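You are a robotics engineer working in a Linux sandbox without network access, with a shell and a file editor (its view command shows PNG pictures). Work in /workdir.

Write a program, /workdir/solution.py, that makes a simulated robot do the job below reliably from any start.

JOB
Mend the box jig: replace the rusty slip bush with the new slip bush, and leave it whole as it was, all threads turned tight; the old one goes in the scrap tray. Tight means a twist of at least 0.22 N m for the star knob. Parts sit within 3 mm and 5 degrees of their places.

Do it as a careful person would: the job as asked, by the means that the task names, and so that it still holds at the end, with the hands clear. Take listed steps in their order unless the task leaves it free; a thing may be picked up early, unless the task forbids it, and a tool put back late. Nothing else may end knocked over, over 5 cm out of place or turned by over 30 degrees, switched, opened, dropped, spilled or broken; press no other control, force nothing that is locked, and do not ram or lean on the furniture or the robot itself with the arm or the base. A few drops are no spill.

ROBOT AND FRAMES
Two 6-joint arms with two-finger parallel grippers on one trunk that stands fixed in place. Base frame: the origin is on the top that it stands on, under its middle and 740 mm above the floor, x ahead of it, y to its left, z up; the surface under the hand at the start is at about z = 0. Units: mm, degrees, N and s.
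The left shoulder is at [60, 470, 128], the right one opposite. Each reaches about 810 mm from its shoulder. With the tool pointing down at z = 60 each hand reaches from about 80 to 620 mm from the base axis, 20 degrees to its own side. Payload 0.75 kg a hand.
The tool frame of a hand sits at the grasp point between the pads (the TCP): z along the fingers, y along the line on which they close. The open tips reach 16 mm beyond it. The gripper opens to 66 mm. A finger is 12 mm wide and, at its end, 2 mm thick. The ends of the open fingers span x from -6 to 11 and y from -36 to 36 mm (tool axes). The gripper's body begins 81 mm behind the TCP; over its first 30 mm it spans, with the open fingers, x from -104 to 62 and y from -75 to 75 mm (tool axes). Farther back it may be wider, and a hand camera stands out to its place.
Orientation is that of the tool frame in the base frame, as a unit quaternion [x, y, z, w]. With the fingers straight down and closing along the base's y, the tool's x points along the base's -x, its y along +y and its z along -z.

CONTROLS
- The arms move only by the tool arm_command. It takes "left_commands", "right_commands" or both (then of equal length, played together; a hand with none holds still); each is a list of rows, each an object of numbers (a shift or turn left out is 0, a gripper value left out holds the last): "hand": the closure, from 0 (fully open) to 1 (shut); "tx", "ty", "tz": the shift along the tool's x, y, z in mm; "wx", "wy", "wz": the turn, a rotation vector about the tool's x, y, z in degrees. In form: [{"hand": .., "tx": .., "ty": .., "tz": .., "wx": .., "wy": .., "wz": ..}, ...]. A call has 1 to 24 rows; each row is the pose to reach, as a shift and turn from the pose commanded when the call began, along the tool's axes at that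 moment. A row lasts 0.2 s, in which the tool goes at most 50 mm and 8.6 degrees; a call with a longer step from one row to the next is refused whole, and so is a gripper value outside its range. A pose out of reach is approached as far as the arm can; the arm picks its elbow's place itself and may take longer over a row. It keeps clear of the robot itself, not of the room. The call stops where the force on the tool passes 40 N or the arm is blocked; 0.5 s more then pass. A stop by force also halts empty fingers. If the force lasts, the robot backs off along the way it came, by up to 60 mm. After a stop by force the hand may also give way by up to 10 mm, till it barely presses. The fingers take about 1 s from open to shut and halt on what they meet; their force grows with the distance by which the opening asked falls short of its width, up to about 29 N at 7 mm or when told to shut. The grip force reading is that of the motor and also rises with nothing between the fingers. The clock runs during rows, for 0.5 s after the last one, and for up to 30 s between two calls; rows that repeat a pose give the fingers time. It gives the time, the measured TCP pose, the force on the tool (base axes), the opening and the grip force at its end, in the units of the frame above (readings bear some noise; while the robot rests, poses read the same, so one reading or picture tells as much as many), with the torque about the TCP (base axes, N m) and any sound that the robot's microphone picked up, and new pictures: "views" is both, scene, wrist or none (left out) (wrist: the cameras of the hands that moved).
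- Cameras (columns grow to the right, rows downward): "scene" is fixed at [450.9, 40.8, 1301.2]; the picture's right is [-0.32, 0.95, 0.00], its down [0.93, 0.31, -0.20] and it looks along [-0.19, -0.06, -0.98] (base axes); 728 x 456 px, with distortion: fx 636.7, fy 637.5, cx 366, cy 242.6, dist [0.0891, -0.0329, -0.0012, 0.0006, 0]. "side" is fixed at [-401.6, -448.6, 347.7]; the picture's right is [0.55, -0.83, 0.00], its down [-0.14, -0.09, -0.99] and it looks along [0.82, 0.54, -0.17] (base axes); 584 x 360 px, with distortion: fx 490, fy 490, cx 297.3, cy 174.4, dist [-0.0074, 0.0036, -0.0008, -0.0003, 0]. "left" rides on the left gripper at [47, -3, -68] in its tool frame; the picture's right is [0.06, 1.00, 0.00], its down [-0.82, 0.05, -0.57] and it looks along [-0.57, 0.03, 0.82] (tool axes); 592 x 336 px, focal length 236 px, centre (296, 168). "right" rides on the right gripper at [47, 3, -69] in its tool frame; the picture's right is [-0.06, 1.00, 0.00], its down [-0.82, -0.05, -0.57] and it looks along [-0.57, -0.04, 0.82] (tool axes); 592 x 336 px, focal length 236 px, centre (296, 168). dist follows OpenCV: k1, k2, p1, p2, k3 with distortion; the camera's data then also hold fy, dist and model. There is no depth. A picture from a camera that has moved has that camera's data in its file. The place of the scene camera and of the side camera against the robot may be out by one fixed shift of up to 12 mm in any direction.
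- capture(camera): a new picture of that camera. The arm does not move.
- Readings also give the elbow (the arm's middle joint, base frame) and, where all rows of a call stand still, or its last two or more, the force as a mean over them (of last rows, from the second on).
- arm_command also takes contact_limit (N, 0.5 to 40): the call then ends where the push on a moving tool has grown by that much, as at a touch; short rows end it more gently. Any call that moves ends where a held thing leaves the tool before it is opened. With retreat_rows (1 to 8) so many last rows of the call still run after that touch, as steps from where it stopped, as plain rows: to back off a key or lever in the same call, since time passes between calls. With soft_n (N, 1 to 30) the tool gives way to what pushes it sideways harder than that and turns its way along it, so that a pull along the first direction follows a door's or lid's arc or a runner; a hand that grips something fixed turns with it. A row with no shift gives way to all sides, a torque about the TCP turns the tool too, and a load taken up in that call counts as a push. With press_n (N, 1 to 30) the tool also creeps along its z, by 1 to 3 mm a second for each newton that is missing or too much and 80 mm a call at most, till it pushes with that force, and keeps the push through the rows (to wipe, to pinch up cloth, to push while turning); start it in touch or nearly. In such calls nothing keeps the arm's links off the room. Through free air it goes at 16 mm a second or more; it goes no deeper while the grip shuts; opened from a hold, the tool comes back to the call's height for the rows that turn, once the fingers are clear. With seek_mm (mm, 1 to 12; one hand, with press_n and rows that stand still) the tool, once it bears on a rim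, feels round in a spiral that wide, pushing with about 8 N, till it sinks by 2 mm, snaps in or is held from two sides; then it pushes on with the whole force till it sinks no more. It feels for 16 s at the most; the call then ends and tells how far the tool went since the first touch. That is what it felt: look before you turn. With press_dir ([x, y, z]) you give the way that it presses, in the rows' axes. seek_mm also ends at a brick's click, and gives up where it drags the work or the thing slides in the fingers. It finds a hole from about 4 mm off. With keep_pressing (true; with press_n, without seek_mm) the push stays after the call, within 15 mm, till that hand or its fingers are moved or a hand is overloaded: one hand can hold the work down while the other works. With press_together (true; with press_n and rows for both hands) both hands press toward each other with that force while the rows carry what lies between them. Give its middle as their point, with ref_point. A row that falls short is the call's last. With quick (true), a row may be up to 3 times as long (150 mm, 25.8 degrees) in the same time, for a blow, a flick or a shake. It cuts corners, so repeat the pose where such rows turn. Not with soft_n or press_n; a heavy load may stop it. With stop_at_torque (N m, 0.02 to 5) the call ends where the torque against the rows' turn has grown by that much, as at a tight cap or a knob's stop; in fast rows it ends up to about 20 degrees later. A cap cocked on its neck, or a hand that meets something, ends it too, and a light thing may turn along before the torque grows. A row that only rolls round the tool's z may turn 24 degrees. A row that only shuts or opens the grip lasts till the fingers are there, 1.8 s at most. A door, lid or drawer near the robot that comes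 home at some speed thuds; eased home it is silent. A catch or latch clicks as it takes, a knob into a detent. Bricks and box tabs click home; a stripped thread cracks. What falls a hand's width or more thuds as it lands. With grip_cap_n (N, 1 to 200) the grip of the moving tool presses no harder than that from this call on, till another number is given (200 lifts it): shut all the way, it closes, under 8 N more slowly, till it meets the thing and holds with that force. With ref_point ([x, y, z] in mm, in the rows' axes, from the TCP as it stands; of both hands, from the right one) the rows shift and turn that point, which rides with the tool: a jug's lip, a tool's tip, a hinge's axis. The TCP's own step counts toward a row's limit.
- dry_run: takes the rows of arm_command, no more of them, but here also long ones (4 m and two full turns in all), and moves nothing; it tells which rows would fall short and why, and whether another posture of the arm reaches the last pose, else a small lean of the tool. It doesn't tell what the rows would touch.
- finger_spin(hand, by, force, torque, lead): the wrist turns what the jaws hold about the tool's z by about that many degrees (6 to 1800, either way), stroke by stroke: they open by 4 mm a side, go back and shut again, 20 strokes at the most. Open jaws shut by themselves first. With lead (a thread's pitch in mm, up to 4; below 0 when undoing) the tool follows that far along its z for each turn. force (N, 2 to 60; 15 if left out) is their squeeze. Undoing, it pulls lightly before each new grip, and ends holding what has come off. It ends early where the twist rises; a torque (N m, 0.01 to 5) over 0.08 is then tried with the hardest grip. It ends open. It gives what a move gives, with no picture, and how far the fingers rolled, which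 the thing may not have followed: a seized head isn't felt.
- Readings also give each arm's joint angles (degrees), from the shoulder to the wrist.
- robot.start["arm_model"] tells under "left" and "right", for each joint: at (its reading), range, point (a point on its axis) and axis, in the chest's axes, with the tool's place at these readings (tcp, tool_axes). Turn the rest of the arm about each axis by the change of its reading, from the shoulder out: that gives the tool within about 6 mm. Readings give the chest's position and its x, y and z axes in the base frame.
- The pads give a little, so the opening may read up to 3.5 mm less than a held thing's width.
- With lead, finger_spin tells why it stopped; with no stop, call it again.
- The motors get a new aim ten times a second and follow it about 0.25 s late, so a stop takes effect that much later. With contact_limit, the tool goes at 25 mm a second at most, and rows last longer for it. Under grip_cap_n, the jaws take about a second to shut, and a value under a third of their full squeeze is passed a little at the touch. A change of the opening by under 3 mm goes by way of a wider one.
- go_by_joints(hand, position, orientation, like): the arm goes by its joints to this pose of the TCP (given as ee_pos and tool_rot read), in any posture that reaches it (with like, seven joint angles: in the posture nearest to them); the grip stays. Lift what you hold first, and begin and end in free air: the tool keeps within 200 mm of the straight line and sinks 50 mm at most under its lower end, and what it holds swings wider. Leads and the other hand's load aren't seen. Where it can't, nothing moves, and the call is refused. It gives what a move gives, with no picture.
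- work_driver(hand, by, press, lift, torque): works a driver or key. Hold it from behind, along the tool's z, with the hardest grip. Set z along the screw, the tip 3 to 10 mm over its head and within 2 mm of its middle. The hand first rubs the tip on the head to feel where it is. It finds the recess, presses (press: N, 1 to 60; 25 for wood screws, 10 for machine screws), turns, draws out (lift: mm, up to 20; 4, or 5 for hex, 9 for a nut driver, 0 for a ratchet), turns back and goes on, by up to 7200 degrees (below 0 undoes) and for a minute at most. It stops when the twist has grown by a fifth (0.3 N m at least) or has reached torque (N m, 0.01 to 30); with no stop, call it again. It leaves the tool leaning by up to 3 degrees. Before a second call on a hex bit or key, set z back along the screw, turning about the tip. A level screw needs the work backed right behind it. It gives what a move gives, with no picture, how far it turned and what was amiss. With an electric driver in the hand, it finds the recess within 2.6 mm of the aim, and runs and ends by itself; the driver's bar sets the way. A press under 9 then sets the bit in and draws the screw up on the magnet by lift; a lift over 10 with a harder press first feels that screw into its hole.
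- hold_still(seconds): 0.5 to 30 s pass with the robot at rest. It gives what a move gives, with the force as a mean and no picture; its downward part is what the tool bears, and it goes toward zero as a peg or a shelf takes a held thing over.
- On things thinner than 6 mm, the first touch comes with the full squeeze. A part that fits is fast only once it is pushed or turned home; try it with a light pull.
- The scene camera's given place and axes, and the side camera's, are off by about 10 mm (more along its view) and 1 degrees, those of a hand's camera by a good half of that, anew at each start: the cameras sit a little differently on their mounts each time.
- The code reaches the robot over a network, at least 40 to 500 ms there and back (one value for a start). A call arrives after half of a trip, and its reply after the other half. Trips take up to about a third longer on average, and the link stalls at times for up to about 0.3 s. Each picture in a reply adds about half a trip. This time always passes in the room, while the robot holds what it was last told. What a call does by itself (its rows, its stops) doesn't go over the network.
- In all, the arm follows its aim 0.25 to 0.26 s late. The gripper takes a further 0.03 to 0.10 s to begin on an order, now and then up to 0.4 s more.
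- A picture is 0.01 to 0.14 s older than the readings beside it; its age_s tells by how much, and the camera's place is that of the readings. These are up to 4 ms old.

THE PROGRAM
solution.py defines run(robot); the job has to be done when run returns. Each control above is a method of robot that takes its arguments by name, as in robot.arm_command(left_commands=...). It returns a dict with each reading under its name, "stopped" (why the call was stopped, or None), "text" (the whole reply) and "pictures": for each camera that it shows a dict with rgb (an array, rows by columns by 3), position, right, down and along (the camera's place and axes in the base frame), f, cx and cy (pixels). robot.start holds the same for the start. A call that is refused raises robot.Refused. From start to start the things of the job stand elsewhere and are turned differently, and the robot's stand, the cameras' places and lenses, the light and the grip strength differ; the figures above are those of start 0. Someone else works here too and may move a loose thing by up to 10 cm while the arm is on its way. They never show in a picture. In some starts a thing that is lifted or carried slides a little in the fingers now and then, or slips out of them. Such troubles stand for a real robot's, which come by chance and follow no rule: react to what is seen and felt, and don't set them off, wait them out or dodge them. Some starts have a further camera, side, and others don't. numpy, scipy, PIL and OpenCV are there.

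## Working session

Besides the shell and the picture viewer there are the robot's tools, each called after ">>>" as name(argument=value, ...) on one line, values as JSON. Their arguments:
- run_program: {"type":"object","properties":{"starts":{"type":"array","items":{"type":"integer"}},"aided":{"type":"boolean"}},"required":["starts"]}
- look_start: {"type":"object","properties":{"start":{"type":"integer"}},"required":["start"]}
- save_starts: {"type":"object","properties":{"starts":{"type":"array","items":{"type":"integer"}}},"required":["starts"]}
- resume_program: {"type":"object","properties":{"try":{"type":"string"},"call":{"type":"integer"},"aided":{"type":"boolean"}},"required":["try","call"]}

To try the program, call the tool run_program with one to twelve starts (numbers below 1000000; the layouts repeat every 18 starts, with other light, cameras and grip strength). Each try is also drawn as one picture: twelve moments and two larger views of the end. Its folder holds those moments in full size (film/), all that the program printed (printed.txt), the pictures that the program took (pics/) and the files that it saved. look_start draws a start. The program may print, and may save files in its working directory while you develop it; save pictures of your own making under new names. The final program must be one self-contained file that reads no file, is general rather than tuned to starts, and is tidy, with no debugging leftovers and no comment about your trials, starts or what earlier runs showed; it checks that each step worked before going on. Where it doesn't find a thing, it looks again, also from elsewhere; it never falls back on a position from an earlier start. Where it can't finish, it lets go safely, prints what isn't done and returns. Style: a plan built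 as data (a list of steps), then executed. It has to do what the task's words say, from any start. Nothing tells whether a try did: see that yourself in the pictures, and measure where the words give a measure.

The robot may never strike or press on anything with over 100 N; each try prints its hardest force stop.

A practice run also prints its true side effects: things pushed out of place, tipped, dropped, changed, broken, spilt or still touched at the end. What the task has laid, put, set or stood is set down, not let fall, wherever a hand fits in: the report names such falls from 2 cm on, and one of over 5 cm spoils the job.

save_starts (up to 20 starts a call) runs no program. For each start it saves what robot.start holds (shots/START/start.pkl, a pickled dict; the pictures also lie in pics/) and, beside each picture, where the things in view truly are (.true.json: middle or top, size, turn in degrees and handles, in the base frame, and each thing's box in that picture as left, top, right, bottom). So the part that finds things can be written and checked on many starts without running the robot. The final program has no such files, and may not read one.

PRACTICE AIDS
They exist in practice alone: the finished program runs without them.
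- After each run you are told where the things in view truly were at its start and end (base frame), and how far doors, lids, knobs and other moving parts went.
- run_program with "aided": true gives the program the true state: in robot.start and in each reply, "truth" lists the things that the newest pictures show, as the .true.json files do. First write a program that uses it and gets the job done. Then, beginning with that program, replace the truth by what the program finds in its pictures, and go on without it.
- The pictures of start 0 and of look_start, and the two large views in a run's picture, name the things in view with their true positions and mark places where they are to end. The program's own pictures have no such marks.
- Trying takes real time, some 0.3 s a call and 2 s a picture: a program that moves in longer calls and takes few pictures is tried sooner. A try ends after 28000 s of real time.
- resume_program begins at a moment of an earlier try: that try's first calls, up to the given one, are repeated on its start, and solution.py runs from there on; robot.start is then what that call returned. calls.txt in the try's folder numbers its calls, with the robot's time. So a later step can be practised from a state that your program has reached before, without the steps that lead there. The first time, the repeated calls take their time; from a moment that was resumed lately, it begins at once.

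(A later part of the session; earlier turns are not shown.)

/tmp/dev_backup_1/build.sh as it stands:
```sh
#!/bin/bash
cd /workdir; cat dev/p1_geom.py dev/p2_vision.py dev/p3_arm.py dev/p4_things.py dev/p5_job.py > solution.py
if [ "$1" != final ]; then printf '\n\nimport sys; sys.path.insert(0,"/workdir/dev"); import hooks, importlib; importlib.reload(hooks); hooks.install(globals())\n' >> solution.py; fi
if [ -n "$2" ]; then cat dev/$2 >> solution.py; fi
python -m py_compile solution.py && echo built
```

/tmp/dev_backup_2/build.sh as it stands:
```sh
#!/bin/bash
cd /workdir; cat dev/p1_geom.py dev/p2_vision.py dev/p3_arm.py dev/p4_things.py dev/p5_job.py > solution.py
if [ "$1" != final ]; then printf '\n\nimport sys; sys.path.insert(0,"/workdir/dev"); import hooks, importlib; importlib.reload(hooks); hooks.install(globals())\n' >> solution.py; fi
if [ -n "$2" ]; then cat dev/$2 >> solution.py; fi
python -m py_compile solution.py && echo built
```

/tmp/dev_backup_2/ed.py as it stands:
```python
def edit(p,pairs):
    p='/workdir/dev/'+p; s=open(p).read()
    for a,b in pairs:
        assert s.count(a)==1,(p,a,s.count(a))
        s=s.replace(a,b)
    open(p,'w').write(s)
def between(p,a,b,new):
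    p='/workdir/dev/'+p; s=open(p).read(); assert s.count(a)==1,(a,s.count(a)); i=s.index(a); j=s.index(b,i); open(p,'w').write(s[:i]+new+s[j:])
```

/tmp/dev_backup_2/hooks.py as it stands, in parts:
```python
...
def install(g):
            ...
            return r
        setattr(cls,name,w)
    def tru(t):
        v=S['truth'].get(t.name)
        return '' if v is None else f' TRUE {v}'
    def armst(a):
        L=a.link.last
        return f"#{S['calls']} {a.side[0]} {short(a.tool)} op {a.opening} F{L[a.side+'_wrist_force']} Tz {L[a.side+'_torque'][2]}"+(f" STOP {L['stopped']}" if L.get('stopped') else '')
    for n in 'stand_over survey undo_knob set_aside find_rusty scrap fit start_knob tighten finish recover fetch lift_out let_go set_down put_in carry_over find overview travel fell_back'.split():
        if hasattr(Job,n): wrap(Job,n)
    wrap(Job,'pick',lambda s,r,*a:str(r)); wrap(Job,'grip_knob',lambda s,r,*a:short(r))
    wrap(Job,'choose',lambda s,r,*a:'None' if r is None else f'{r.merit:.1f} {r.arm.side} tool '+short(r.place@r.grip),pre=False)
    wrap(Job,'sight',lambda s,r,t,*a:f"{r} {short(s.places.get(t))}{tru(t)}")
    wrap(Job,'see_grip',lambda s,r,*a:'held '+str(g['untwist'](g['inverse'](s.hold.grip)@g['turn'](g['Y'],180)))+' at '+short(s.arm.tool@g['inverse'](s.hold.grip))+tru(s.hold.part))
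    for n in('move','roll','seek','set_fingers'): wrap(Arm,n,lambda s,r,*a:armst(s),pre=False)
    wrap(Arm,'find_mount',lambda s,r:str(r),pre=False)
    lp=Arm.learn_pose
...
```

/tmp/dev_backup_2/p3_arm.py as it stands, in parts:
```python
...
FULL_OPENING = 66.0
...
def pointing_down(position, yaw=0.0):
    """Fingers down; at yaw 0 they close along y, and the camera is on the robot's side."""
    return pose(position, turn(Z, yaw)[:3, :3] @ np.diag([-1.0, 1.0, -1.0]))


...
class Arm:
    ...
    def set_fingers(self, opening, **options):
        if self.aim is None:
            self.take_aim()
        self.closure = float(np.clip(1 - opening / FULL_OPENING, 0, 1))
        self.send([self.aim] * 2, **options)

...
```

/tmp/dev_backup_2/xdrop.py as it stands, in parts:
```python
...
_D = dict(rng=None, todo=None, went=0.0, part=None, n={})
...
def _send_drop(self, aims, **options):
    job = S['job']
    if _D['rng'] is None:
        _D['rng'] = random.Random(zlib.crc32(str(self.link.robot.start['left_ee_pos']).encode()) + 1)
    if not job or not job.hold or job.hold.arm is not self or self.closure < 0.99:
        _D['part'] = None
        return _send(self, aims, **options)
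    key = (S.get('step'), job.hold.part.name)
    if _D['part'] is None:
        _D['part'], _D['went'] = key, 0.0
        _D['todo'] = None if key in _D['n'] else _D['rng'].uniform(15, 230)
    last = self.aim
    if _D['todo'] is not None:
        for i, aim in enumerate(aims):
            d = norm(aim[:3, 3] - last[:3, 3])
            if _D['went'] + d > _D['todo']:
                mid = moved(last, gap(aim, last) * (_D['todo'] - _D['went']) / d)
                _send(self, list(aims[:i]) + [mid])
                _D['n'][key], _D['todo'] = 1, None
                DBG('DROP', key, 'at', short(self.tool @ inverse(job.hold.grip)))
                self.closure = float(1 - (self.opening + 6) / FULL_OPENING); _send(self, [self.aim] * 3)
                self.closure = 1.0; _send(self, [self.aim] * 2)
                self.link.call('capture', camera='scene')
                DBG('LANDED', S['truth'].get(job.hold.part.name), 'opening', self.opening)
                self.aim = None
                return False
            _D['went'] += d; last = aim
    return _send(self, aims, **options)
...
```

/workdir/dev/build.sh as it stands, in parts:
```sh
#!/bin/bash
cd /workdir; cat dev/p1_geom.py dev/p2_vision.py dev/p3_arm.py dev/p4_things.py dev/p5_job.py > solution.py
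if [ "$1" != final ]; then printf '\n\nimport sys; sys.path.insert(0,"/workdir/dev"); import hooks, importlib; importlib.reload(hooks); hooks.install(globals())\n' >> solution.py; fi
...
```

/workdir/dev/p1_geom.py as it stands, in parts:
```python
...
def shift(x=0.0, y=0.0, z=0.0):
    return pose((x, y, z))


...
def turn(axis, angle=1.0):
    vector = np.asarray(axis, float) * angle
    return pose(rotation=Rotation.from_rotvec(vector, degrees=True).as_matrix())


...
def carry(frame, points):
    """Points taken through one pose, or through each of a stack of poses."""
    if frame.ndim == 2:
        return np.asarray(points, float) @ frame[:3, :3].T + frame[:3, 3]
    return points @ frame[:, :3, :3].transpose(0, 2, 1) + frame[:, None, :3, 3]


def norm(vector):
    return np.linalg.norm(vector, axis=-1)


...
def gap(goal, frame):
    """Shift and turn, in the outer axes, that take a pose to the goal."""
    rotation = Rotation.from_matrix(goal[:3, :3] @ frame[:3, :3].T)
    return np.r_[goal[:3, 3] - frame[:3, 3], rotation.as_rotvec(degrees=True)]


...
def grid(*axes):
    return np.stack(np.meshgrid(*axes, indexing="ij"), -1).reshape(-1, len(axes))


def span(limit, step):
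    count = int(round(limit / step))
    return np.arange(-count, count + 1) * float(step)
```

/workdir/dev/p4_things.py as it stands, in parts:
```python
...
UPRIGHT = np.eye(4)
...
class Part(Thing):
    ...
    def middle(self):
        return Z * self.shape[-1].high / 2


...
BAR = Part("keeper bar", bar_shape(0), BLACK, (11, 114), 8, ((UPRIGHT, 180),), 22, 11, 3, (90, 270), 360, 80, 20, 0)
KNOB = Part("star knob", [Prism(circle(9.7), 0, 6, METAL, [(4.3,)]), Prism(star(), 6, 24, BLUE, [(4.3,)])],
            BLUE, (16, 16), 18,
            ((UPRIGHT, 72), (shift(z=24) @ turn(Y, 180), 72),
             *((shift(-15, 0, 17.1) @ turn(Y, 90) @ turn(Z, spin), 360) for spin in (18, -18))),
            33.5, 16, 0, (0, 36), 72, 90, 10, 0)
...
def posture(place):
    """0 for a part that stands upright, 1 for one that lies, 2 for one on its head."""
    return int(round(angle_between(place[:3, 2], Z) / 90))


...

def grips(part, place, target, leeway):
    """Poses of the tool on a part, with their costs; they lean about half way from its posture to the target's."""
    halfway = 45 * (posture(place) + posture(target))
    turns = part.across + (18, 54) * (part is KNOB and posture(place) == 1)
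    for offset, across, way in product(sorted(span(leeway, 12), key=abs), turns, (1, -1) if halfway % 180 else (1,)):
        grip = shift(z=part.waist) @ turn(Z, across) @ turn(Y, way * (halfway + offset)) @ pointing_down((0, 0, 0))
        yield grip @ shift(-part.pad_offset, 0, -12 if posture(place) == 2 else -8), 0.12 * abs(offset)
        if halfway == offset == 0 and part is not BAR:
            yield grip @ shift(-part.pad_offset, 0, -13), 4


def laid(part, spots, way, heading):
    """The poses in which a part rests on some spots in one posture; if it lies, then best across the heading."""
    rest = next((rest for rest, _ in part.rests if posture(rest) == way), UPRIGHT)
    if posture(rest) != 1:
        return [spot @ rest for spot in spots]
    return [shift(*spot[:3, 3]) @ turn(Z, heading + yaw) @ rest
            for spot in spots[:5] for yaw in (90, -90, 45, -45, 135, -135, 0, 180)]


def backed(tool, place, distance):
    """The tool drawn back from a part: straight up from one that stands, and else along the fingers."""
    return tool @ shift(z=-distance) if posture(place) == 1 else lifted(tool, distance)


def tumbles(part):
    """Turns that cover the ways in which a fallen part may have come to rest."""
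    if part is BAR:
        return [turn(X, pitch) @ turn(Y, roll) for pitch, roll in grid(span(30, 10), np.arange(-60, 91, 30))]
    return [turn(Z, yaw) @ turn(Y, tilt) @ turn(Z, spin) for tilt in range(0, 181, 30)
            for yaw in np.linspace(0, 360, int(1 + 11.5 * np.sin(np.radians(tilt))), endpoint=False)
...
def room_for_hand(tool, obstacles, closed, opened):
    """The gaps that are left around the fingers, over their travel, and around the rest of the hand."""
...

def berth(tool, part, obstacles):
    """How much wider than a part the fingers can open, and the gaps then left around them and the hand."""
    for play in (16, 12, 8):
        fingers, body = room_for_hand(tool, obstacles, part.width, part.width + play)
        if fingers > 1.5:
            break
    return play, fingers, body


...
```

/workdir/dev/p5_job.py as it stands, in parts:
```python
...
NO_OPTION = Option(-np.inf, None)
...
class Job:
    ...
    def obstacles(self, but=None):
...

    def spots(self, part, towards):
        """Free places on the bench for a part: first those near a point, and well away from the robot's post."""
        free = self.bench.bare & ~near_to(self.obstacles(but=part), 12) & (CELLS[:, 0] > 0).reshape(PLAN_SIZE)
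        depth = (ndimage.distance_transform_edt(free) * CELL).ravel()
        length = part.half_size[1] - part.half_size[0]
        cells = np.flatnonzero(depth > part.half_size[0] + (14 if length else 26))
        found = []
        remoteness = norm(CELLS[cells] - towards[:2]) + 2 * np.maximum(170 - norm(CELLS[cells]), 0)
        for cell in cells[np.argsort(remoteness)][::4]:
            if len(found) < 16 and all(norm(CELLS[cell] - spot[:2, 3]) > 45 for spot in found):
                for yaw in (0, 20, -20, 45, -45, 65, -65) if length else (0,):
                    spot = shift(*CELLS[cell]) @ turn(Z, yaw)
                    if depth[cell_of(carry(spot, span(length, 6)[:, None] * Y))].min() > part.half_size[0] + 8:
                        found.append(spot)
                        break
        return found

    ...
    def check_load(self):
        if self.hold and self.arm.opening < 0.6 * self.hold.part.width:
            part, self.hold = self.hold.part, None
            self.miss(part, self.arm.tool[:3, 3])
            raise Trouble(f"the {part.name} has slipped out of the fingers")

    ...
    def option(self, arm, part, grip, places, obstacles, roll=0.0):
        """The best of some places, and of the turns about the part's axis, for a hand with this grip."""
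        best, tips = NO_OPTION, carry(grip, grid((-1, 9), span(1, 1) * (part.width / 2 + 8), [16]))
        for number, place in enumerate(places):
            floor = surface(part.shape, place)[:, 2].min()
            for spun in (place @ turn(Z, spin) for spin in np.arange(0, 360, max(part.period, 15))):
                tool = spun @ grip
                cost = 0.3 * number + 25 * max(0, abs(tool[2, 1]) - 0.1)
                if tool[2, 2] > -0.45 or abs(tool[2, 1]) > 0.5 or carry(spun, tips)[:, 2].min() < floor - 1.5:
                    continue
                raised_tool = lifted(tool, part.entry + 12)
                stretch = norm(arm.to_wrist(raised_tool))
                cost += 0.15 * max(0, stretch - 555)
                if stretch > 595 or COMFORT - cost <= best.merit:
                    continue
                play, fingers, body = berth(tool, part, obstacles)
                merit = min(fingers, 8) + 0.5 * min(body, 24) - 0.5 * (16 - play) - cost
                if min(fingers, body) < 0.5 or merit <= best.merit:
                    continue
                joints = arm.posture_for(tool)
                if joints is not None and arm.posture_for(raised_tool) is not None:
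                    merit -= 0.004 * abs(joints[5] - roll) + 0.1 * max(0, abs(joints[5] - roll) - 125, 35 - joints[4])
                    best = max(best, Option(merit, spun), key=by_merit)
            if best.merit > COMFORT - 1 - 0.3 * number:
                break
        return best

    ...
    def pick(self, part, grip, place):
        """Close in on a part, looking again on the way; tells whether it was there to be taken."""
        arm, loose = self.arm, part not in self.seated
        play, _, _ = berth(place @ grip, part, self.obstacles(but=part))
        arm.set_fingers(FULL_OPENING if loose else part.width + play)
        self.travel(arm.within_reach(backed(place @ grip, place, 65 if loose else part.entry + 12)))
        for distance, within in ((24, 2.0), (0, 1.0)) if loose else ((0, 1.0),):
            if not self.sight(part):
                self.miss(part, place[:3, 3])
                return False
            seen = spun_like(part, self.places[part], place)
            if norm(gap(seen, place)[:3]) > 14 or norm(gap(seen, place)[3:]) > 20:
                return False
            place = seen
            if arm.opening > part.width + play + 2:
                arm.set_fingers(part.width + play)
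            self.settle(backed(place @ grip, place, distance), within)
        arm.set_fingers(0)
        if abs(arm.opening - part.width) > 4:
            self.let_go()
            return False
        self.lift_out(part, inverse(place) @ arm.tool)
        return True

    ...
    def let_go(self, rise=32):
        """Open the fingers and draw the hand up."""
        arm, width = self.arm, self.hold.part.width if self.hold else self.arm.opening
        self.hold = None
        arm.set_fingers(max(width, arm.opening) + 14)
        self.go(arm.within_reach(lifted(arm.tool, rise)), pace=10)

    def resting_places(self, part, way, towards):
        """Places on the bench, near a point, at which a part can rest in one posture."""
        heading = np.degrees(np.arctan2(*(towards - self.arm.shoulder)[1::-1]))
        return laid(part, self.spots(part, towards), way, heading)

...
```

```bash
cd /workdir/dev; python - <<'E'
from ed import *
between('p4_things.py','def grips(part, place, target, leeway):','def backed(tool, place, distance):','''def grips(part, place, target, leeway):
    """Poses of the tool on a part, with their costs; they lean about half way from its posture to the target's."""
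    halfway = 45 * (posture(place) + posture(target))
    turns = part.across + (18, 54) * (part is KNOB and posture(place) == 1)
    pads = shift(-part.pad_offset, 0, -12 if posture(place) == 2 else -8)
    for offset, across, way in product(sorted(span(leeway, 12), key=abs), turns, (1, -1) if halfway % 180 else (1,)):
        lean = turn(Z, across) @ turn(Y, way * (halfway + offset))
        grip = shift(z=part.waist) @ lean @ pointing_down((0, 0, 0)) @ pads
        yield grip, 0.12 * abs(offset)
        if halfway == offset == 0 and part is not BAR:
            yield grip @ shift(z=-5), 4
        if offset == 0 and posture(place) == posture(target) == 1:
            yield from ((shift(*part.middle) @ lean @ pointing_down((0, 0, 0), yaw) @ pads, 6) for yaw in (90, -90))


def girth(part, grip):
    """What a part measures between the pads: its width or, if they take it by its ends, its height."""
    return 2 * part.middle[2] if abs(grip[2, 1]) > 0.8 else part.width


def laid(part, spots, way, heading):
    """The poses in which a part can be put on some spots in one posture; if it lies, then best across the heading."""
    rest = next((rest for rest, _ in part.rests if posture(rest) == way), UPRIGHT)
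    if posture(rest) != 1:
        return [spot @ rest for spot in spots]
    return [shift(*spot[:3, 3]) @ turn(Z, heading + yaw) @ shift(*rest[:3, 3]) @ turn(Y, 90)
            for spot in spots[:5] for yaw in (90, -90, 45, -45, 135, -135, 0, 180)]


''')
edit('p4_things.py',[('''def berth(tool, part, obstacles):
    """How much wider than a part the fingers can open, and the gaps then left around them and the hand."""
    for play in (16, 12, 8):
        fingers, body = room_for_hand(tool, obstacles, part.width, part.width + play)
''','''def berth(tool, width, obstacles):
    """By how much the fingers can open beyond a width, and the gaps then left around them and the hand."""
    for play in (16, 12, 8):
        fingers, body = room_for_hand(tool, obstacles, width, width + play)
''')])
edit('p5_job.py',[
('''    def spots(self, part, towards):
        """Free places on the bench for a part: first those near a point, and well away from the robot's post."""''',
'''    def spots(self, part, towards, openness=0.0):
        """Free places on the bench for a part: first those near a point, in the open and away from the robot's post."""'''),
('''        for cell in cells[np.argsort(remoteness)][::4]:''','''        for cell in cells[np.argsort(remoteness - openness * np.minimum(depth[cells], 100))][::4]:'''),
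("return laid(part, self.spots(part, towards), way, heading)","return laid(part, self.spots(part, towards, 3.0), way, heading)"),
('''        best, tips = NO_OPTION, carry(grip, grid((-1, 9), span(1, 1) * (part.width / 2 + 8), [16]))
''','''        best, width = NO_OPTION, girth(part, grip)
        tips = carry(grip, grid((-1, 9), (-width / 2 - 8, width / 2 + 8), [16]))
'''),
("play, fingers, body = berth(tool, part, obstacles)","play, fingers, body = berth(tool, width, obstacles)"),
('''        arm, loose = self.arm, part not in self.seated
        play, _, _ = berth(place @ grip, part, self.obstacles(but=part))
        arm.set_fingers(FULL_OPENING if loose else part.width + play)
''','''        arm, loose, width = self.arm, part not in self.seated, girth(part, grip)
        opening = width + berth(place @ grip, width, self.obstacles(but=part))[0]
        arm.set_fingers(FULL_OPENING if loose else opening)
'''),
('''            if arm.opening > part.width + play + 2:
                arm.set_fingers(part.width + play)
''','''            if arm.opening > opening + 2:
                arm.set_fingers(opening)
'''),
('''        if abs(arm.opening - part.width) > 4:
            self.let_go()
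            return False
''','''        if abs(arm.opening - width) > 4:
            self.let_go()
            return False
'''),
('''        arm, width = self.arm, self.hold.part.width if self.hold else self.arm.opening
        self.hold = None
        arm.set_fingers(max(width, arm.opening) + 14)
''','''        arm, self.hold = self.arm, None
        arm.set_fingers(arm.opening + 14)
'''),
("if self.hold and self.arm.opening < 0.6 * self.hold.part.width:","if self.hold and self.arm.opening < 0.6 * girth(self.hold.part, self.hold.grip):"),
])
E
python t12.py
```

```text
23 [264.06 -66.37]
   0 direct 31.3 left v[-175.9   97.    19.2   -0.    12. ] 0.3s
   45 direct 30.8 left v[-180.   107.    19.2   45.    12. ] 0.3s
   90 direct 27.2 left v[-186.5   97.    19.8 -180.    45. ] 0.5s
   135 direct 27.6 left v[-187.5   99.5   19.8 -135.    45. ] 0.5s
24 [310.91  26.36]
   0 direct 31.8 left v[  9.5  72.  100.   -0.    0. ] 0.2s
   45 direct 32.4 left v[   1.6   76.6  100.  -135.     0. ] 0.2s
   90 direct 32.6 left v[ -3.   78.5 100.  -90.    0. ] 0.2s
   135 direct 27.0 left v[ 1.7 76.7 97.4 45.  30. ] 0.5s
28 [324.52 -24.95]
   0 direct 34.6 left v[-74.2  69.   20.4  -0.   12. ] 0.3s
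   45 direct 21.8 left v[-78.6  75.4  20.5  45.   24. ] 0.6s
   90 direct 27.9 left v[-84.2  69.   20.5  -0.   15. ] 0.5s
   135 direct 7.4 left v[-93.7  80.3  19.  138.1  19.1] 0.5s
29 [332.71 -74.07]
   0 direct 30.5 left v[-69.2  40.   20.4   0.   12. ] 0.3s
   45 station 1 NONE 1.2s
   90 direct 30.5 left v[-79.2  40.   20.5  -0.   15. ] 0.4s
   135 station 1 NONE 1.2s
30 [ 321.01 -112.08]
   0 direct 22.7 right v[-91.   13.   20.5   0.   24. ] 0.6s
   45 direct 29.4 left v[-99.4  12.4  20.5 -45.   15. ] 1.0s
   90 station 1 NONE 1.1s
   135 direct 15.7 right v[-99.4  13.6  20.5  45.   15. ] 1.0s
31 [242.52  -9.15]
   0 station 1 NONE 1.0s
   45 direct 3.7 left v[ 83.9 -34.9  20.  135.    0. ] 0.7s
   90 direct 23.0 left v[ 86.  -28.8  20.4 -90.   12. ] 0.4s
   135 direct 8.4 left v[ 77.2 -28.2  20.  135.    0. ] 0.5s
  32 0 station 0 14.6 left v[-278.3   26.    22.7 -180.    45. ] 1.1s
  32 45 station 0 25.9 left v[-281.2   32.8   22.7 -135.    45. ] 0.8s
  32 90 station 0 16.6 left v[-289.7   35.7   22.4 -107.2   47.7] 0.6s
  32 135 station 0 2.7 left v[-293.6   34.1   22.4  -27.8   47.7] 0.3s
  32 180 station 1 NONE 0.8s
  32 225 station 1 21.2 left v[-288.5   25.5   24.3   45.    24. ] 0.9s
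  32 270 station 1 16.1 left v[-283.3   26.    23.5   -0.    36. ] 0.9s
  32 315 station 1 30.3 left v[-284.7   29.3   23.5   45.    36. ] 0.8s
  33 0 station 0 NONE 0.9s
  33 90 direct 3.4 left v[-111.    35.    29.4  130.6   32. ] 0.5s
  33 180 station 0 NONE 0.9s
  33 270 station 0 NONE 1.0s
  34 0 direct 33.3 right v[  6.8 -31.  118.   37.7  20. ] 0.5s
  34 90 direct 38.6 right v[  1.  -26.9 113.3  90.   20. ] 0.1s
  34 180 direct 30.9 right v[ -3.1 -31.  113.3  -0.   20. ] 0.7s
  34 270 direct 36.6 right v[  1.  -35.1 113.3  90.   20. ] 0.2s
  35 0 direct 35.8 right v[-51.7 -27.   33.8  -0.   12. ] 0.4s
  35 18 direct 32.5 right v[-53.1 -28.   33.3  18.   24. ] 0.5s
  35 36 direct 35.7 right v[-51.7 -27.   33.8  -0.   12. ] 0.4s
  35 54 direct 32.5 right v[-53.1 -26.   33.3 -18.   24. ] 0.5s
  up 0 station 2 31.3 left v[-120.  -27.   20.    0.    0.] 1.4s
  up 36 station 1 19.6 right v[-122.6  -35.1   16.5   72.    45. ] 1.2s
  27 station 0 NONE 0.7s
```

```bash
cd /workdir/dev; python - <<'E'
from ed import *
edit('xdrop.py',[("_D['todo'] = None if key in _D['n'] else _D['rng'].uniform(15, 230)","_D['todo'] = None if key in _D['n'] or _D['rng'].random() > (0.4 if key[0] < 5 else 0.85) else _D['rng'].uniform(15, 260)"),
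("d = norm(aim[:3, 3] - last[:3, 3])","d = norm(aim[:3, 3] - last[:3, 3]) + 0.5 * norm(gap(aim, last)[3:])")])
edit('hooks.py',[("'stand_over survey","'lower withdraw stand_over survey")])
E
./build.sh dev xdrop.py
```

```text
built
```

>>> run_program(starts=[36,37,38,39,40,41,42,43,44,45,46,47], aided=true)

```text
start 36: the program ran to its end; ended at 597 s after 265 calls; force stops 0; side effects: none; picture: runs/018_start36/film.png
truly, at the start (base frame, mm): slip bush middle [322.0, -48.0, 62.0], turned -90.0 degrees; slip bush middle [322.0, -88.0, 62.0], turned -90.0 degrees; new slip bush middle [251.0, -80.0, 18.0], turned -9.0 degrees; slip bush middle [322.0, -192.0, 62.0], turned -90.0 degrees; keeper bar middle [322.0, -120.0, 85.0], turned -90.0 degrees; star knob middle [322.0, -120.0, 102.0], turned -90.0 degrees; rusty slip bush middle [322.0, -152.0, 62.0], turned -90.0 degrees; scrap tray top [292.0, 150.0, 4.0], turned -90.0 degrees; scrap tray middle [292.0, 150.0, 18.0], turned -90.0 degrees; leaflet middle [515.0, -175.0, 133.0], turned -104.0 degrees
truly, at the end (base frame, mm): slip bush middle [322.0, -48.0, 62.0], turned -90.0 degrees; slip bush middle [322.0, -88.0, 62.0], turned -90.0 degrees; new slip bush middle [480.0, -467.0, 12.0], turned -151.0 degrees; slip bush middle [322.0, -192.0, 62.0], turned -90.0 degrees; keeper bar middle [161.0, -189.0, 5.0], turned -110.0 degrees; star knob middle [198.0, -238.0, 12.0], turned 71.0 degrees; rusty slip bush middle [288.0, 146.0, 22.0], turned -58.0 degrees; scrap tray top [292.0, 151.0, 4.0], turned -90.0 degrees; dust cap middle [304.0, 535.0, 9.0], turned 0.0 degrees; dust cap middle [366.0, 535.0, 9.0], turned 0.0 degrees; dust cap middle [242.0, 535.0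, 9.0], turned 0.0 degrees; dust cap middle [428.0, 535.0, 9.0], turned 0.0 degrees; cream clamp block middle [257.0, 644.0, 8.0], turned -90.0 degrees; cream clamp block middle [423.0, 644.0, 8.0], turned -90.0 degrees; brown clamp block middle [257.0, 698.0, 12.0], turned -90.0 degrees; brown clamp block middle [423.0, 698.0, 12.0], turned -90.0 degrees
Trying to set the keeper bar aside: the keeper bar has slipped out of the fingers.
Trying to put the rusty bush in the scrap tray: the rusty slip bush does not come off.
Trying to fit the new bush: the new slip bush has slipped out of the fingers.
Trying to fit the new bush: the new slip bush sits too badly in the hand to be placed.
Trying to fit the new bush: something is in the way of the new slip bush.
Trying to fit the new bush: something is in the way of the new slip bush.
Trying to fit the new bush: something is in the way of the new slip bush.
Trying to fit the new bush: something is in the way of the new slip bush.
Not done: fit the new bush; put the keeper bar back; start the star knob on its thread; take the hands clear.

start 37: the program ran to its end; ended at 854 s after 390 calls; force stops 0; side effects: none; picture: runs/018_start37/film.png
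truly, at the start (base frame, mm): slip bush middle [222.0, 102.0, 62.0], turned -90.0 degrees; slip bush middle [222.0, 62.0, 62.0], turned -90.0 degrees; new slip bush middle [148.0, -261.0, 18.0], turned 105.0 degrees; slip bush middle [222.0, -42.0, 62.0], turned -90.0 degrees; keeper bar middle [222.0, 30.0, 85.0], turned -90.0 degrees; star knob middle [222.0, 30.0, 102.0], turned -90.0 degrees; rusty slip bush middle [222.0, -2.0, 62.0], turned -90.0 degrees; scrap tray top [192.0, 300.0, 4.0], turned -90.0 degrees; leaflet middle [450.0, -80.0, 133.0], turned -98.0 degrees; scrap tray middle [192.0, 300.0, 18.0], turned -90.0 degrees
truly, at the end (base frame, mm): slip bush middle [222.0, 102.0, 62.0], turned -90.0 degrees; slip bush middle [222.0, 62.0, 62.0], turned -90.0 degrees; new slip bush middle [148.0, -261.0, 18.0], turned 105.0 degrees; slip bush middle [222.0, -42.0, 62.0], turned -90.0 degrees; keeper bar middle [222.0, 30.0, 85.0], turned -90.0 degrees; star knob middle [-76.0, 130.0, 12.0], turned 166.0 degrees; rusty slip bush middle [222.0, -2.0, 62.0], turned -90.0 degrees; scrap tray top [192.0, 300.0, 4.0], turned -90.0 degrees; dust cap middle [328.0, 685.0, 9.0], turned 0.0 degrees; dust cap middle [266.0, 685.0, 9.0], turned 0.0 degrees; dust cap middle [204.0, 685.0, 9.0], turned 0.0 degrees; scrap tray middle [192.0, 300.0, 18.0], turned -90.0 degrees; cream clamp block middle [323.0, 794.0, 8.0], turned -90.0 degrees
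Trying to set the star knob aside: the star knob has slipped out of the fingers.
Trying to set the star knob aside: the star knob is nowhere to be seen.
Trying to set the star knob aside: the star knob is nowhere to be seen.
Trying to set the star knob aside: the star knob is nowhere to be seen.
Trying to set the star knob aside: the star knob is nowhere to be seen.
Trying to set the star knob aside: the star knob is nowhere to be seen.
Not done: set the star knob aside; set the keeper bar aside; find the rusty bush; put the rusty bush in the scrap tray; fit the new bush; put the keeper bar back; start the star knob on its thread; take the hands clear.

start 38: the program ran to its end; ended at 900 s after 469 calls; force stops 0; side effects: none; picture: runs/018_start38/film.png
truly, at the start (base frame, mm): slip bush middle [222.0, 2.0, 62.0], turned -90.0 degrees; slip bush middle [222.0, -38.0, 62.0], turned -90.0 degrees; new slip bush middle [215.0, -360.0, 18.0], turned 78.0 degrees; slip bush middle [222.0, -142.0, 62.0], turned -90.0 degrees; keeper bar middle [222.0, -70.0, 85.0], turned -90.0 degrees; star knob middle [222.0, -70.0, 102.0], turned -90.0 degrees; rusty slip bush middle [222.0, -102.0, 62.0], turned -90.0 degrees; scrap tray top [192.0, 200.0, 4.0], turned -90.0 degrees; leaflet middle [433.0, -165.0, 133.0], turned -75.0 degrees; scrap tray middle [192.0, 200.0, 18.0], turned -90.0 degrees
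truly, at the end (base frame, mm): slip bush middle [222.0, 2.0, 62.0], turned -90.0 degrees; slip bush middle [222.0, -38.0, 62.0], turned -90.0 degrees; new slip bush middle [215.0, -360.0, 18.0], turned 78.0 degrees; slip bush middle [222.0, -142.0, 62.0], turned -90.0 degrees; keeper bar middle [11.0, -192.0, 5.0], turned -90.0 degrees; star knob middle [65.0, -176.0, 12.0], turned 72.0 degrees; rusty slip bush middle [199.0, -105.0, 80.0], turned -92.0 degrees; scrap tray top [192.0, 200.0, 4.0], turned -90.0 degrees; dust cap middle [266.0, 585.0, 9.0], turned 0.0 degrees; dust cap middle [328.0, 585.0, 9.0], turned 0.0 degrees; dust cap middle [204.0, 585.0, 9.0], turned 0.0 degrees; dust cap middle [142.0, 585.0, 9.0], turned 0.0 degrees; cream clamp block middle [323.0, 694.0, 8.0], turned -90.0 degrees; cream clamp block middle [157.0, 694.0, 8.0], turned -90.0 degrees; brown clamp block middle [323.0, 748.0, 12.0], turned -90.0 degrees; scrap tray middle [192.0, 200.0, 18.0], turned -90.0 degrees
Trying to set the star knob aside: the star knob has slipped out of the fingers.
Trying to put the rusty bush in the scrap tray: the rusty slip bush has slipped out of the fingers.
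Trying to put the rusty bush in the scrap tray: the rusty slip bush is nowhere to be seen.
Trying to put the rusty bush in the scrap tray: the rusty slip bush is nowhere to be seen.
Trying to put the rusty bush in the scrap tray: the rusty slip bush is nowhere to be seen.
Trying to put the rusty bush in the scrap tray: the rusty slip bush is nowhere to be seen.
Trying to put the rusty bush in the scrap tray: the rusty slip bush is nowhere to be seen.
Not done: put the rusty bush in the scrap tray; fit the new bush; put the keeper bar back; start the star knob on its thread; take the hands clear.

start 39: the program ran to its end; ended at 1535 s after 633 calls; force stops 0; side effects: none; picture: runs/018_start39/film.png
truly, at the start (base frame, mm): slip bush middle [322.0, -48.0, 62.0], turned -90.0 degrees; slip bush middle [322.0, -88.0, 62.0], turned -90.0 degrees; new slip bush middle [303.0, -440.0, 12.0], turned 1.0 degrees; slip bush middle [322.0, -192.0, 62.0], turned -90.0 degrees; keeper bar middle [322.0, -120.0, 85.0], turned -90.0 degrees; star knob middle [322.0, -120.0, 102.0], turned -90.0 degrees; rusty slip bush middle [322.0, -152.0, 62.0], turned -90.0 degrees; scrap tray top [292.0, 150.0, 4.0], turned -90.0 degrees; dust cap middle [304.0, 535.0, 9.0], turned 0.0 degrees; dust cap middle [242.0, 535.0, 9.0], turned 0.0 degrees; dust cap middle [366.0, 535.0, 9.0], turned 0.0 degrees; dust cap middle [428.0, 535.0, 9.0], turned 0.0 degrees; cream clamp block middle [257.0, 644.0, 8.0], turned -90.0 degrees; cream clamp block middle [423.0, 644.0, 8.0], turned -90.0 degrees; brown clamp block middle [257.0, 698.0, 12.0], turned -90.0 degrees; leaflet middle [514.0, -20.0, 133.0], turned -84.0 degrees
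truly, at the end (base frame, mm): slip bush middle [322.0, -48.0, 62.0], turned -90.0 degrees; slip bush middle [322.0, -88.0, 62.0], turned -90.0 degrees; new slip bush middle [440.0, -423.0, 12.0], turned -4.0 degrees; slip bush middle [322.0, -192.0, 62.0], turned -90.0 degrees; keeper bar middle [210.0, -151.0, 5.0], turned -90.0 degrees; star knob middle [159.0, -182.0, 12.0], turned 72.0 degrees; rusty slip bush middle [285.0, 143.0, 16.0], turned 180.0 degrees; scrap tray top [292.0, 151.0, 4.0], turned -90.0 degrees; scrap tray middle [292.0, 151.0, 18.0], turned -90.0 degrees
Trying to put the rusty bush in the scrap tray: the rusty slip bush has slipped out of the fingers.
Trying to fit the new bush: the new slip bush has slipped out of the fingers.
Trying to fit the new bush: the new slip bush could not be taken up.
Trying to fit the new bush: the new slip bush could not be taken up.
Trying to fit the new bush: the new slip bush could not be taken up.
Trying to fit the new bush: the new slip bush could not be taken up.
Trying to fit the new bush: the new slip bush could not be taken up.
Not done: fit the new bush; put the keeper bar back; start the star knob on its thread; take the hands clear.

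start 40: the program ran to its end; ended at 1201 s after 457 calls; force stops 0; side effects: none; picture: runs/018_start40/film.png
truly, at the start (base frame, mm): slip bush middle [322.0, 52.0, 62.0], turned -90.0 degrees; slip bush middle [322.0, 12.0, 62.0], turned -90.0 degrees; new slip bush middle [212.0, -228.0, 18.0], turned 19.0 degrees; slip bush middle [322.0, -92.0, 62.0], turned -90.0 degrees; keeper bar middle [322.0, -20.0, 85.0], turned -90.0 degrees; star knob middle [322.0, -20.0, 102.0], turned -90.0 degrees; rusty slip bush middle [322.0, -52.0, 62.0], turned -90.0 degrees; scrap tray top [292.0, 250.0, 4.0], turned -90.0 degrees; leaflet middle [535.0, 26.0, 133.0], turned -75.0 degrees; scrap tray middle [292.0, 250.0, 18.0], turned -90.0 degrees
truly, at the end (base frame, mm): slip bush middle [322.0, 52.0, 62.0], turned -90.0 degrees; slip bush middle [322.0, 12.0, 62.0], turned -90.0 degrees; new slip bush middle [212.0, -228.0, 18.0], turned 19.0 degrees; slip bush middle [322.0, -92.0, 62.0], turned -90.0 degrees; keeper bar middle [322.0, -20.0, 85.0], turned -90.0 degrees; star knob middle [276.0, -82.0, 24.0], turned 103.0 degrees; rusty slip bush middle [322.0, -52.0, 62.0], turned -90.0 degrees; scrap tray top [292.0, 250.0, 4.0], turned -90.0 degrees; dust cap middle [304.0, 635.0, 9.0], turned 0.0 degrees; dust cap middle [366.0, 635.0, 9.0], turned 0.0 degrees; dust cap middle [242.0, 635.0, 9.0], turned 0.0 degrees; dust cap middle [428.0, 635.0, 9.0], turned 0.0 degrees; scrap tray middle [292.0, 250.0, 18.0], turned -90.0 degrees; cream clamp block middle [257.0, 744.0, 8.0], turned -90.0 degrees; cream clamp block middle [423.0, 744.0, 8.0], turned -90.0 degrees; brown clamp block middle [257.0, 798.0, 12.0], turned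 -90.0 degrees
Trying to set the star knob aside: the star knob has slipped out of the fingers.
Trying to set the star knob aside: the star knob could not be taken up.
Trying to set the star knob aside: the star knob could not be taken up.
Trying to set the star knob aside: the star knob could not be taken up.
Trying to set the star knob aside: no hand can get at the star knob.
Trying to set the star knob aside: the star knob could not be taken up.
Not done: set the star knob aside; set the keeper bar aside; find the rusty bush; put the rusty bush in the scrap tray; fit the new bush; put the keeper bar back; start the star knob on its thread; take the hands clear.

start 41: the program ran to its end; ended at 1366 s after 607 calls; force stops 0; side effects: none; picture: runs/018_start41/film.png
truly, at the start (base frame, mm): slip bush middle [272.0, 2.0, 62.0], turned -90.0 degrees; slip bush middle [272.0, -38.0, 62.0], turned -90.0 degrees; new slip bush middle [285.0, -215.0, 18.0], turned 98.0 degrees; slip bush middle [272.0, -142.0, 62.0], turned -90.0 degrees; keeper bar middle [272.0, -70.0, 85.0], turned -90.0 degrees; star knob middle [272.0, -70.0, 102.0], turned -90.0 degrees; rusty slip bush middle [272.0, -102.0, 62.0], turned -90.0 degrees; scrap tray top [242.0, 200.0, 4.0], turned -90.0 degrees; leaflet middle [526.0, -80.0, 133.0], turned -91.0 degrees; scrap tray middle [242.0, 200.0, 18.0], turned -90.0 degrees
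truly, at the end (base frame, mm): slip bush middle [272.0, 2.0, 62.0], turned -90.0 degrees; slip bush middle [272.0, -38.0, 62.0], turned -90.0 degrees; new slip bush middle [285.0, -215.0, 18.0], turned 98.0 degrees; slip bush middle [272.0, -142.0, 62.0], turned -90.0 degrees; keeper bar middle [272.0, -70.0, 85.0], turned -90.0 degrees; star knob middle [86.0, -255.0, 17.0], turned 73.0 degrees; rusty slip bush middle [272.0, -102.0, 62.0], turned -90.0 degrees; scrap tray top [242.0, 200.0, 4.0], turned -90.0 degrees; dust cap middle [254.0, 585.0, 9.0], turned 0.0 degrees; dust cap middle [192.0, 585.0, 9.0], turned 0.0 degrees; cream clamp block middle [207.0, 694.0, 8.0], turned -90.0 degrees; brown clamp block middle [207.0, 748.0, 12.0], turned -90.0 degrees; scrap tray middle [242.0, 200.0, 18.0], turned -90.0 degrees
Trying to set the star knob aside: the star knob has slipped out of the fingers.
Trying to set the star knob aside: the star knob could not be taken up.
Trying to set the star knob aside: the star knob could not be taken up.
Trying to set the star knob aside: the star knob could not be taken up.
Trying to set the star knob aside: the star knob could not be taken up.
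Trying to set the star knob aside: the star knob could not be taken up.
Not done: set the star knob aside; set the keeper bar aside; find the rusty bush; put the rusty bush in the scrap tray; fit the new bush; put the keeper bar back; start the star knob on its thread; take the hands clear.

start 42: the program ran to its end; ended at 1060 s after 478 calls; force stops 0; side effects: slip bush old was dropped, not set down; picture: runs/018_start42/film.png
truly, at the start (base frame, mm): slip bush middle [322.0, 102.0, 62.0], turned -90.0 degrees; slip bush middle [322.0, 62.0, 62.0], turned -90.0 degrees; new slip bush middle [278.0, -141.0, 18.0], turned -56.0 degrees; slip bush middle [322.0, -42.0, 62.0], turned -90.0 degrees; keeper bar middle [322.0, 30.0, 85.0], turned -90.0 degrees; star knob middle [322.0, 30.0, 102.0], turned -90.0 degrees; rusty slip bush middle [322.0, -2.0, 62.0], turned -90.0 degrees; scrap tray top [292.0, 300.0, 4.0], turned -90.0 degrees; scrap tray middle [292.0, 300.0, 18.0], turned -90.0 degrees; leaflet middle [569.0, 12.0, 133.0], turned -92.0 degrees
truly, at the end (base frame, mm): slip bush middle [322.0, 102.0, 62.0], turned -90.0 degrees; slip bush middle [322.0, 62.0, 62.0], turned -90.0 degrees; new slip bush middle [278.0, -141.0, 18.0], turned -56.0 degrees; slip bush middle [322.0, -42.0, 62.0], turned -90.0 degrees; keeper bar middle [167.0, 100.0, 5.0], turned -69.0 degrees; star knob middle [204.0, 152.0, 12.0], turned 144.0 degrees; rusty slip bush middle [267.0, 83.0, 30.0], turned -78.0 degrees; scrap tray top [292.0, 300.0, 4.0], turned -90.0 degrees; scrap tray middle [292.0, 300.0, 18.0], turned -90.0 degrees; dust cap middle [304.0, 685.0, 9.0], turned 0.0 degrees; dust cap middle [366.0, 685.0,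 9.0], turned 0.0 degrees; dust cap middle [242.0, 685.0, 9.0], turned 0.0 degrees; dust cap middle [428.0, 685.0, 9.0], turned 0.0 degrees; cream clamp block middle [257.0, 794.0, 8.0], turned -90.0 degrees; cream clamp block middle [423.0, 794.0, 8.0], turned -90.0 degrees
Trying to set the star knob aside: the star knob has slipped out of the fingers.
Trying to put the rusty bush in the scrap tray: the rusty slip bush has slipped out of the fingers.
Trying to put the rusty bush in the scrap tray: no hand can get at the rusty slip bush.
Trying to put the rusty bush in the scrap tray: the rusty slip bush is nowhere to be seen.
Trying to put the rusty bush in the scrap tray: the rusty slip bush is nowhere to be seen.
Trying to put the rusty bush in the scrap tray: the rusty slip bush is nowhere to be seen.
Trying to put the rusty bush in the scrap tray: no hand can get at the rusty slip bush.
Not done: put the rusty bush in the scrap tray; fit the new bush; put the keeper bar back; start the star knob on its thread; take the hands clear.

start 43: the program ran to its end; ended at 335 s after 140 calls; force stops 0; side effects: none; picture: runs/018_start43/film.png
truly, at the start (base frame, mm): slip bush middle [222.0, 2.0, 62.0], turned -90.0 degrees; slip bush middle [222.0, -38.0, 62.0], turned -90.0 degrees; new slip bush middle [153.0, -177.0, 18.0], turned -126.0 degrees; slip bush middle [222.0, -142.0, 62.0], turned -90.0 degrees; keeper bar middle [222.0, -70.0, 85.0], turned -90.0 degrees; star knob middle [222.0, -70.0, 102.0], turned -90.0 degrees; rusty slip bush middle [222.0, -102.0, 62.0], turned -90.0 degrees; scrap tray top [192.0, 200.0, 4.0], turned -90.0 degrees; leaflet middle [440.0, -29.0, 133.0], turned -106.0 degrees; scrap tray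 middle [192.0, 200.0, 18.0], turned -90.0 degrees
truly, at the end (base frame, mm): slip bush middle [222.0, 2.0, 62.0], turned -90.0 degrees; slip bush middle [222.0, -38.0, 62.0], turned -90.0 degrees; new slip bush middle [153.0, -177.0, 18.0], turned -126.0 degrees; slip bush middle [222.0, -142.0, 62.0], turned -90.0 degrees; keeper bar middle [78.0, -212.0, 5.0], turned -69.0 degrees; star knob middle [100.0, -132.0, 12.0], turned 1.0 degrees; rusty slip bush middle [200.0, 170.0, 16.0], turned 178.0 degrees; scrap tray top [191.0, 201.0, 4.0], turned -90.0 degrees; dust cap middle [328.0, 585.0, 9.0], turned 0.0 degrees; dust cap middle [266.0, 585.0, 9.0], turned 0.0 degrees; dust cap middle [204.0, 585.0, 9.0], turned 0.0 degrees; cream clamp block middle [323.0, 694.0, 8.0], turned -90.0 degrees; dust cap middle [142.0, 585.0, 9.0], turned 0.0 degrees; brown clamp block middle [323.0, 748.0, 12.0], turned -90.0 degrees; cream clamp block middle [157.0, 694.0, 8.0], turned -90.0 degrees; brown clamp block middle [157.0, 748.0, 12.0], turned -90.0 degrees
Trying to put the rusty bush in the scrap tray: the rusty slip bush has slipped out of the fingers.
Trying to put the rusty bush in the scrap tray: the scrap tray has gone.
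Trying to put the rusty bush in the scrap tray: the rusty slip bush sits too badly in the hand to be placed.
Trying to put the rusty bush in the scrap tray: the rusty slip bush sits too badly in the hand to be placed.
Trying to put the rusty bush in the scrap tray: the rusty slip bush sits too badly in the hand to be placed.
Trying to put the rusty bush in the scrap tray: the rusty slip bush sits too badly in the hand to be placed.
Not done: put the rusty bush in the scrap tray; fit the new bush; put the keeper bar back; start the star knob on its thread; take the hands clear.

start 44: the program ran to its end; ended at 915 s after 457 calls; force stops 0; side effects: none; picture: runs/018_start44/film.png
truly, at the start (base frame, mm): slip bush middle [222.0, 52.0, 62.0], turned -90.0 degrees; slip bush middle [222.0, 12.0, 62.0], turned -90.0 degrees; new slip bush middle [151.0, -139.0, 18.0], turned -33.0 degrees; slip bush middle [222.0, -92.0, 62.0], turned -90.0 degrees; keeper bar middle [222.0, -20.0, 85.0], turned -90.0 degrees; star knob middle [222.0, -20.0, 102.0], turned -90.0 degrees; rusty slip bush middle [222.0, -52.0, 62.0], turned -90.0 degrees; scrap tray top [192.0, 250.0, 4.0], turned -90.0 degrees; leaflet middle [424.0, 15.0, 133.0], turned -92.0 degrees; scrap tray middle [192.0, 250.0, 18.0], turned -90.0 degrees
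truly, at the end (base frame, mm): slip bush middle [222.0, 52.0, 62.0], turned -90.0 degrees; slip bush middle [222.0, 12.0, 62.0], turned -90.0 degrees; new slip bush middle [222.0, -52.0, 62.0], turned -9.0 degrees; slip bush middle [222.0, -92.0, 62.0], turned -90.0 degrees; keeper bar middle [363.0, -214.0, 5.0], turned -24.0 degrees; star knob middle [78.0, -133.0, 12.0], turned 72.0 degrees; rusty slip bush middle [182.0, 244.0, 16.0], turned 179.0 degrees; scrap tray top [192.0, 250.0, 4.0], turned -90.0 degrees; dust cap middle [328.0, 635.0, 9.0], turned 0.0 degrees; cream clamp block middle [323.0, 744.0, 8.0], turned -90.0 degrees; brown clamp block middle [323.0, 798.0, 12.0], turned -90.0 degrees; cream clamp block middle [157.0, 744.0, 8.0], turned -90.0 degrees; scrap tray middle [192.0, 250.0, 18.0], turned -90.0 degrees; brown clamp block middle [157.0, 798.0, 12.0], turned -90.0 degrees; black clamp block middle [323.0, 852.0, 9.0], turned -90.0 degrees
Trying to put the rusty bush in the scrap tray: the rusty slip bush has slipped out of the fingers.
Trying to put the rusty bush in the scrap tray: the rusty slip bush is nowhere to be seen.
Trying to put the rusty bush in the scrap tray: no hand can get at the rusty slip bush.
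Trying to put the rusty bush in the scrap tray: the rusty slip bush is nowhere to be seen.
Trying to fit the new bush: the new slip bush has slipped out of the fingers.
Trying to put the keeper bar back: the keeper bar has slipped out of the fingers.
Trying to put the keeper bar back: no hand can get at the keeper bar.
Trying to put the keeper bar back: no hand can get at the keeper bar.
Trying to put the keeper bar back: no hand can get at the keeper bar.
Trying to put the keeper bar back: no hand can get at the keeper bar.
Trying to put the keeper bar back: no hand can get at the keeper bar.
Not done: put the keeper bar back; start the star knob on its thread; take the hands clear.

start 45: the program ran to its end; ended at 565 s after 220 calls; force stops 0; side effects: none; picture: runs/018_start45/film.png
truly, at the start (base frame, mm): slip bush middle [172.0, 52.0, 62.0], turned -90.0 degrees; slip bush middle [172.0, 12.0, 62.0], turned -90.0 degrees; new slip bush middle [123.0, -164.0, 18.0], turned -71.0 degrees; slip bush middle [172.0, -92.0, 62.0], turned -90.0 degrees; keeper bar middle [172.0, -20.0, 85.0], turned -90.0 degrees; star knob middle [172.0, -20.0, 102.0], turned -90.0 degrees; rusty slip bush middle [172.0, -52.0, 62.0], turned -90.0 degrees; scrap tray top [142.0, 250.0, 4.0], turned -90.0 degrees; leaflet middle [388.0, -158.0, 133.0], turned -79.0 degrees; scrap tray middle [142.0, 250.0, 18.0], turned -90.0 degrees
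truly, at the end (base frame, mm): slip bush middle [172.0, 52.0, 62.0], turned -90.0 degrees; slip bush middle [172.0, 12.0, 62.0], turned -90.0 degrees; new slip bush middle [123.0, -164.0, 18.0], turned -71.0 degrees; slip bush middle [172.0, -92.0, 62.0], turned -90.0 degrees; keeper bar middle [272.0, -322.0, 5.0], turned -69.0 degrees; star knob middle [60.0, -181.0, 12.0], turned 0.0 degrees; rusty slip bush middle [172.0, -52.0, 62.0], turned -90.0 degrees; scrap tray top [142.0, 250.0, 4.0], turned -90.0 degrees; dust cap middle [278.0, 635.0, 9.0], turned 0.0 degrees; dust cap middle [216.0, 635.0, 9.0], turned 0.0 degrees; cream clamp block middle [273.0, 744.0, 8.0], turned -90.0 degrees; brown clamp block middle [273.0, 798.0, 12.0], turned -90.0 degrees; scrap tray middle [142.0, 250.0, 18.0], turned -90.0 degrees; leaflet middle [388.0, -158.0, 133.0], turned -79.0 degrees
Trying to set the star knob aside: the star knob has slipped out of the fingers.
Trying to set the keeper bar aside: something is in the way of the keeper bar.
Trying to set the keeper bar aside: something is in the way of the keeper bar.
Trying to set the keeper bar aside: something is in the way of the keeper bar.
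Trying to set the keeper bar aside: something is in the way of the keeper bar.
Trying to set the keeper bar aside: something is in the way of the keeper bar.
Trying to set the keeper bar aside: something is in the way of the keeper bar.
Not done: set the keeper bar aside; find the rusty bush; put the rusty bush in the scrap tray; fit the new bush; put the keeper bar back; start the star knob on its thread; take the hands clear.

start 46: the program ran to its end; ended at 394 s after 135 calls; force stops 0; side effects: none; picture: runs/018_start46/film.png
truly, at the start (base frame, mm): slip bush middle [322.0, 52.0, 62.0], turned -90.0 degrees; slip bush middle [322.0, 12.0, 62.0], turned -90.0 degrees; new slip bush middle [156.0, -207.0, 18.0], turned 101.0 degrees; slip bush middle [322.0, -92.0, 62.0], turned -90.0 degrees; keeper bar middle [322.0, -20.0, 85.0], turned -90.0 degrees; star knob middle [322.0, -20.0, 102.0], turned -90.0 degrees; rusty slip bush middle [322.0, -52.0, 62.0], turned -90.0 degrees; scrap tray top [292.0, 250.0, 4.0], turned -90.0 degrees; leaflet middle [570.0, -104.0, 133.0], turned -97.0 degrees; scrap tray middle [292.0, 250.0, 18.0], turned -90.0 degrees
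truly, at the end (base frame, mm): slip bush middle [322.0, 52.0, 62.0], turned -90.0 degrees; slip bush middle [322.0, 12.0, 62.0], turned -90.0 degrees; new slip bush middle [156.0, -207.0, 18.0], turned 101.0 degrees; slip bush middle [322.0, -92.0, 62.0], turned -90.0 degrees; keeper bar middle [165.0, -76.0, 5.0], turned -109.0 degrees; star knob middle [196.0, -152.0, 12.0], turned 73.0 degrees; rusty slip bush middle [-60.0, -138.0, 12.0], turned 28.0 degrees; scrap tray top [292.0, 250.0, 4.0], turned -90.0 degrees; dust cap middle [304.0, 635.0, 9.0], turned 0.0 degrees; dust cap middle [366.0, 635.0, 9.0], turned 0.0 degrees; dust cap middle [242.0, 635.0, 9.0], turned 0.0 degrees; dust cap middle [428.0, 635.0, 9.0], turned 0.0 degrees; cream clamp block middle [257.0, 744.0, 8.0], turned -90.0 degrees; scrap tray middle [292.0, 250.0, 18.0], turned -90.0 degrees; cream clamp block middle [423.0, 744.0, 8.0], turned -90.0 degrees
Trying to put the rusty bush in the scrap tray: the rusty slip bush has slipped out of the fingers.
Trying to put the rusty bush in the scrap tray: there is no clear way for the left hand.
Trying to put the rusty bush in the scrap tray: there is no clear way for the left hand.
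Trying to put the rusty bush in the scrap tray: there is no clear way for the left hand.
Trying to put the rusty bush in the scrap tray: there is no clear way for the left hand.
Trying to put the rusty bush in the scrap tray: there is no clear way for the left hand.
Not done: put the rusty bush in the scrap tray; fit the new bush; put the keeper bar back; start the star knob on its thread; take the hands clear.

start 47: the program ran to its end; ended at 584 s after 275 calls; force stops 1, the hardest at 44 N; side effects: none; picture: runs/018_start47/film.png
truly, at the start (base frame, mm): slip bush middle [322.0, 2.0, 62.0], turned -90.0 degrees; slip bush middle [322.0, -38.0, 62.0], turned -90.0 degrees; new slip bush middle [169.0, -103.0, 18.0], turned -125.0 degrees; slip bush middle [322.0, -142.0, 62.0], turned -90.0 degrees; keeper bar middle [322.0, -70.0, 85.0], turned -90.0 degrees; star knob middle [322.0, -70.0, 102.0], turned -90.0 degrees; rusty slip bush middle [322.0, -102.0, 62.0], turned -90.0 degrees; scrap tray top [292.0, 200.0, 4.0], turned -90.0 degrees; scrap tray middle [292.0, 200.0, 18.0], turned -90.0 degrees; leaflet middle [533.0, -85.0, 133.0], turned -83.0 degrees
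truly, at the end (base frame, mm): slip bush middle [322.0, 2.0, 62.0], turned -90.0 degrees; slip bush middle [322.0, -38.0, 62.0], turned -90.0 degrees; new slip bush middle [322.0, -102.0, 62.0], turned -155.0 degrees; slip bush middle [322.0, -142.0, 62.0], turned -90.0 degrees; keeper bar middle [322.0, -70.0, 85.0], turned -90.0 degrees; star knob middle [322.0, -70.0, 109.0], turned 166.0 degrees; rusty slip bush middle [289.0, 196.0, 16.0], turned -1.0 degrees; scrap tray top [292.0, 200.0, 4.0], turned -90.0 degrees; dust cap middle [304.0, 585.0, 9.0], turned 0.0 degrees; dust cap middle [366.0, 585.0, 9.0], turned 0.0 degrees; dust cap middle [242.0, 585.0, 9.0], turned 0.0 degrees; dust cap middle [428.0, 585.0, 9.0], turned 0.0 degrees; scrap tray middle [292.0, 200.0, 18.0], turned -90.0 degrees
Trying to set the star knob aside: the star knob has slipped out of the fingers.
Trying to put the rusty bush in the scrap tray: the rusty slip bush has slipped out of the fingers.
Trying to fit the new bush: the new slip bush has slipped out of the fingers.
Trying to take the hands clear: a move was stopped: stopped in row 3 (right hand): the force on the tool passed its limit at 44 N (the readings are from after the stop); the commanded pose is now the measured one.
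The jig is mended.
```

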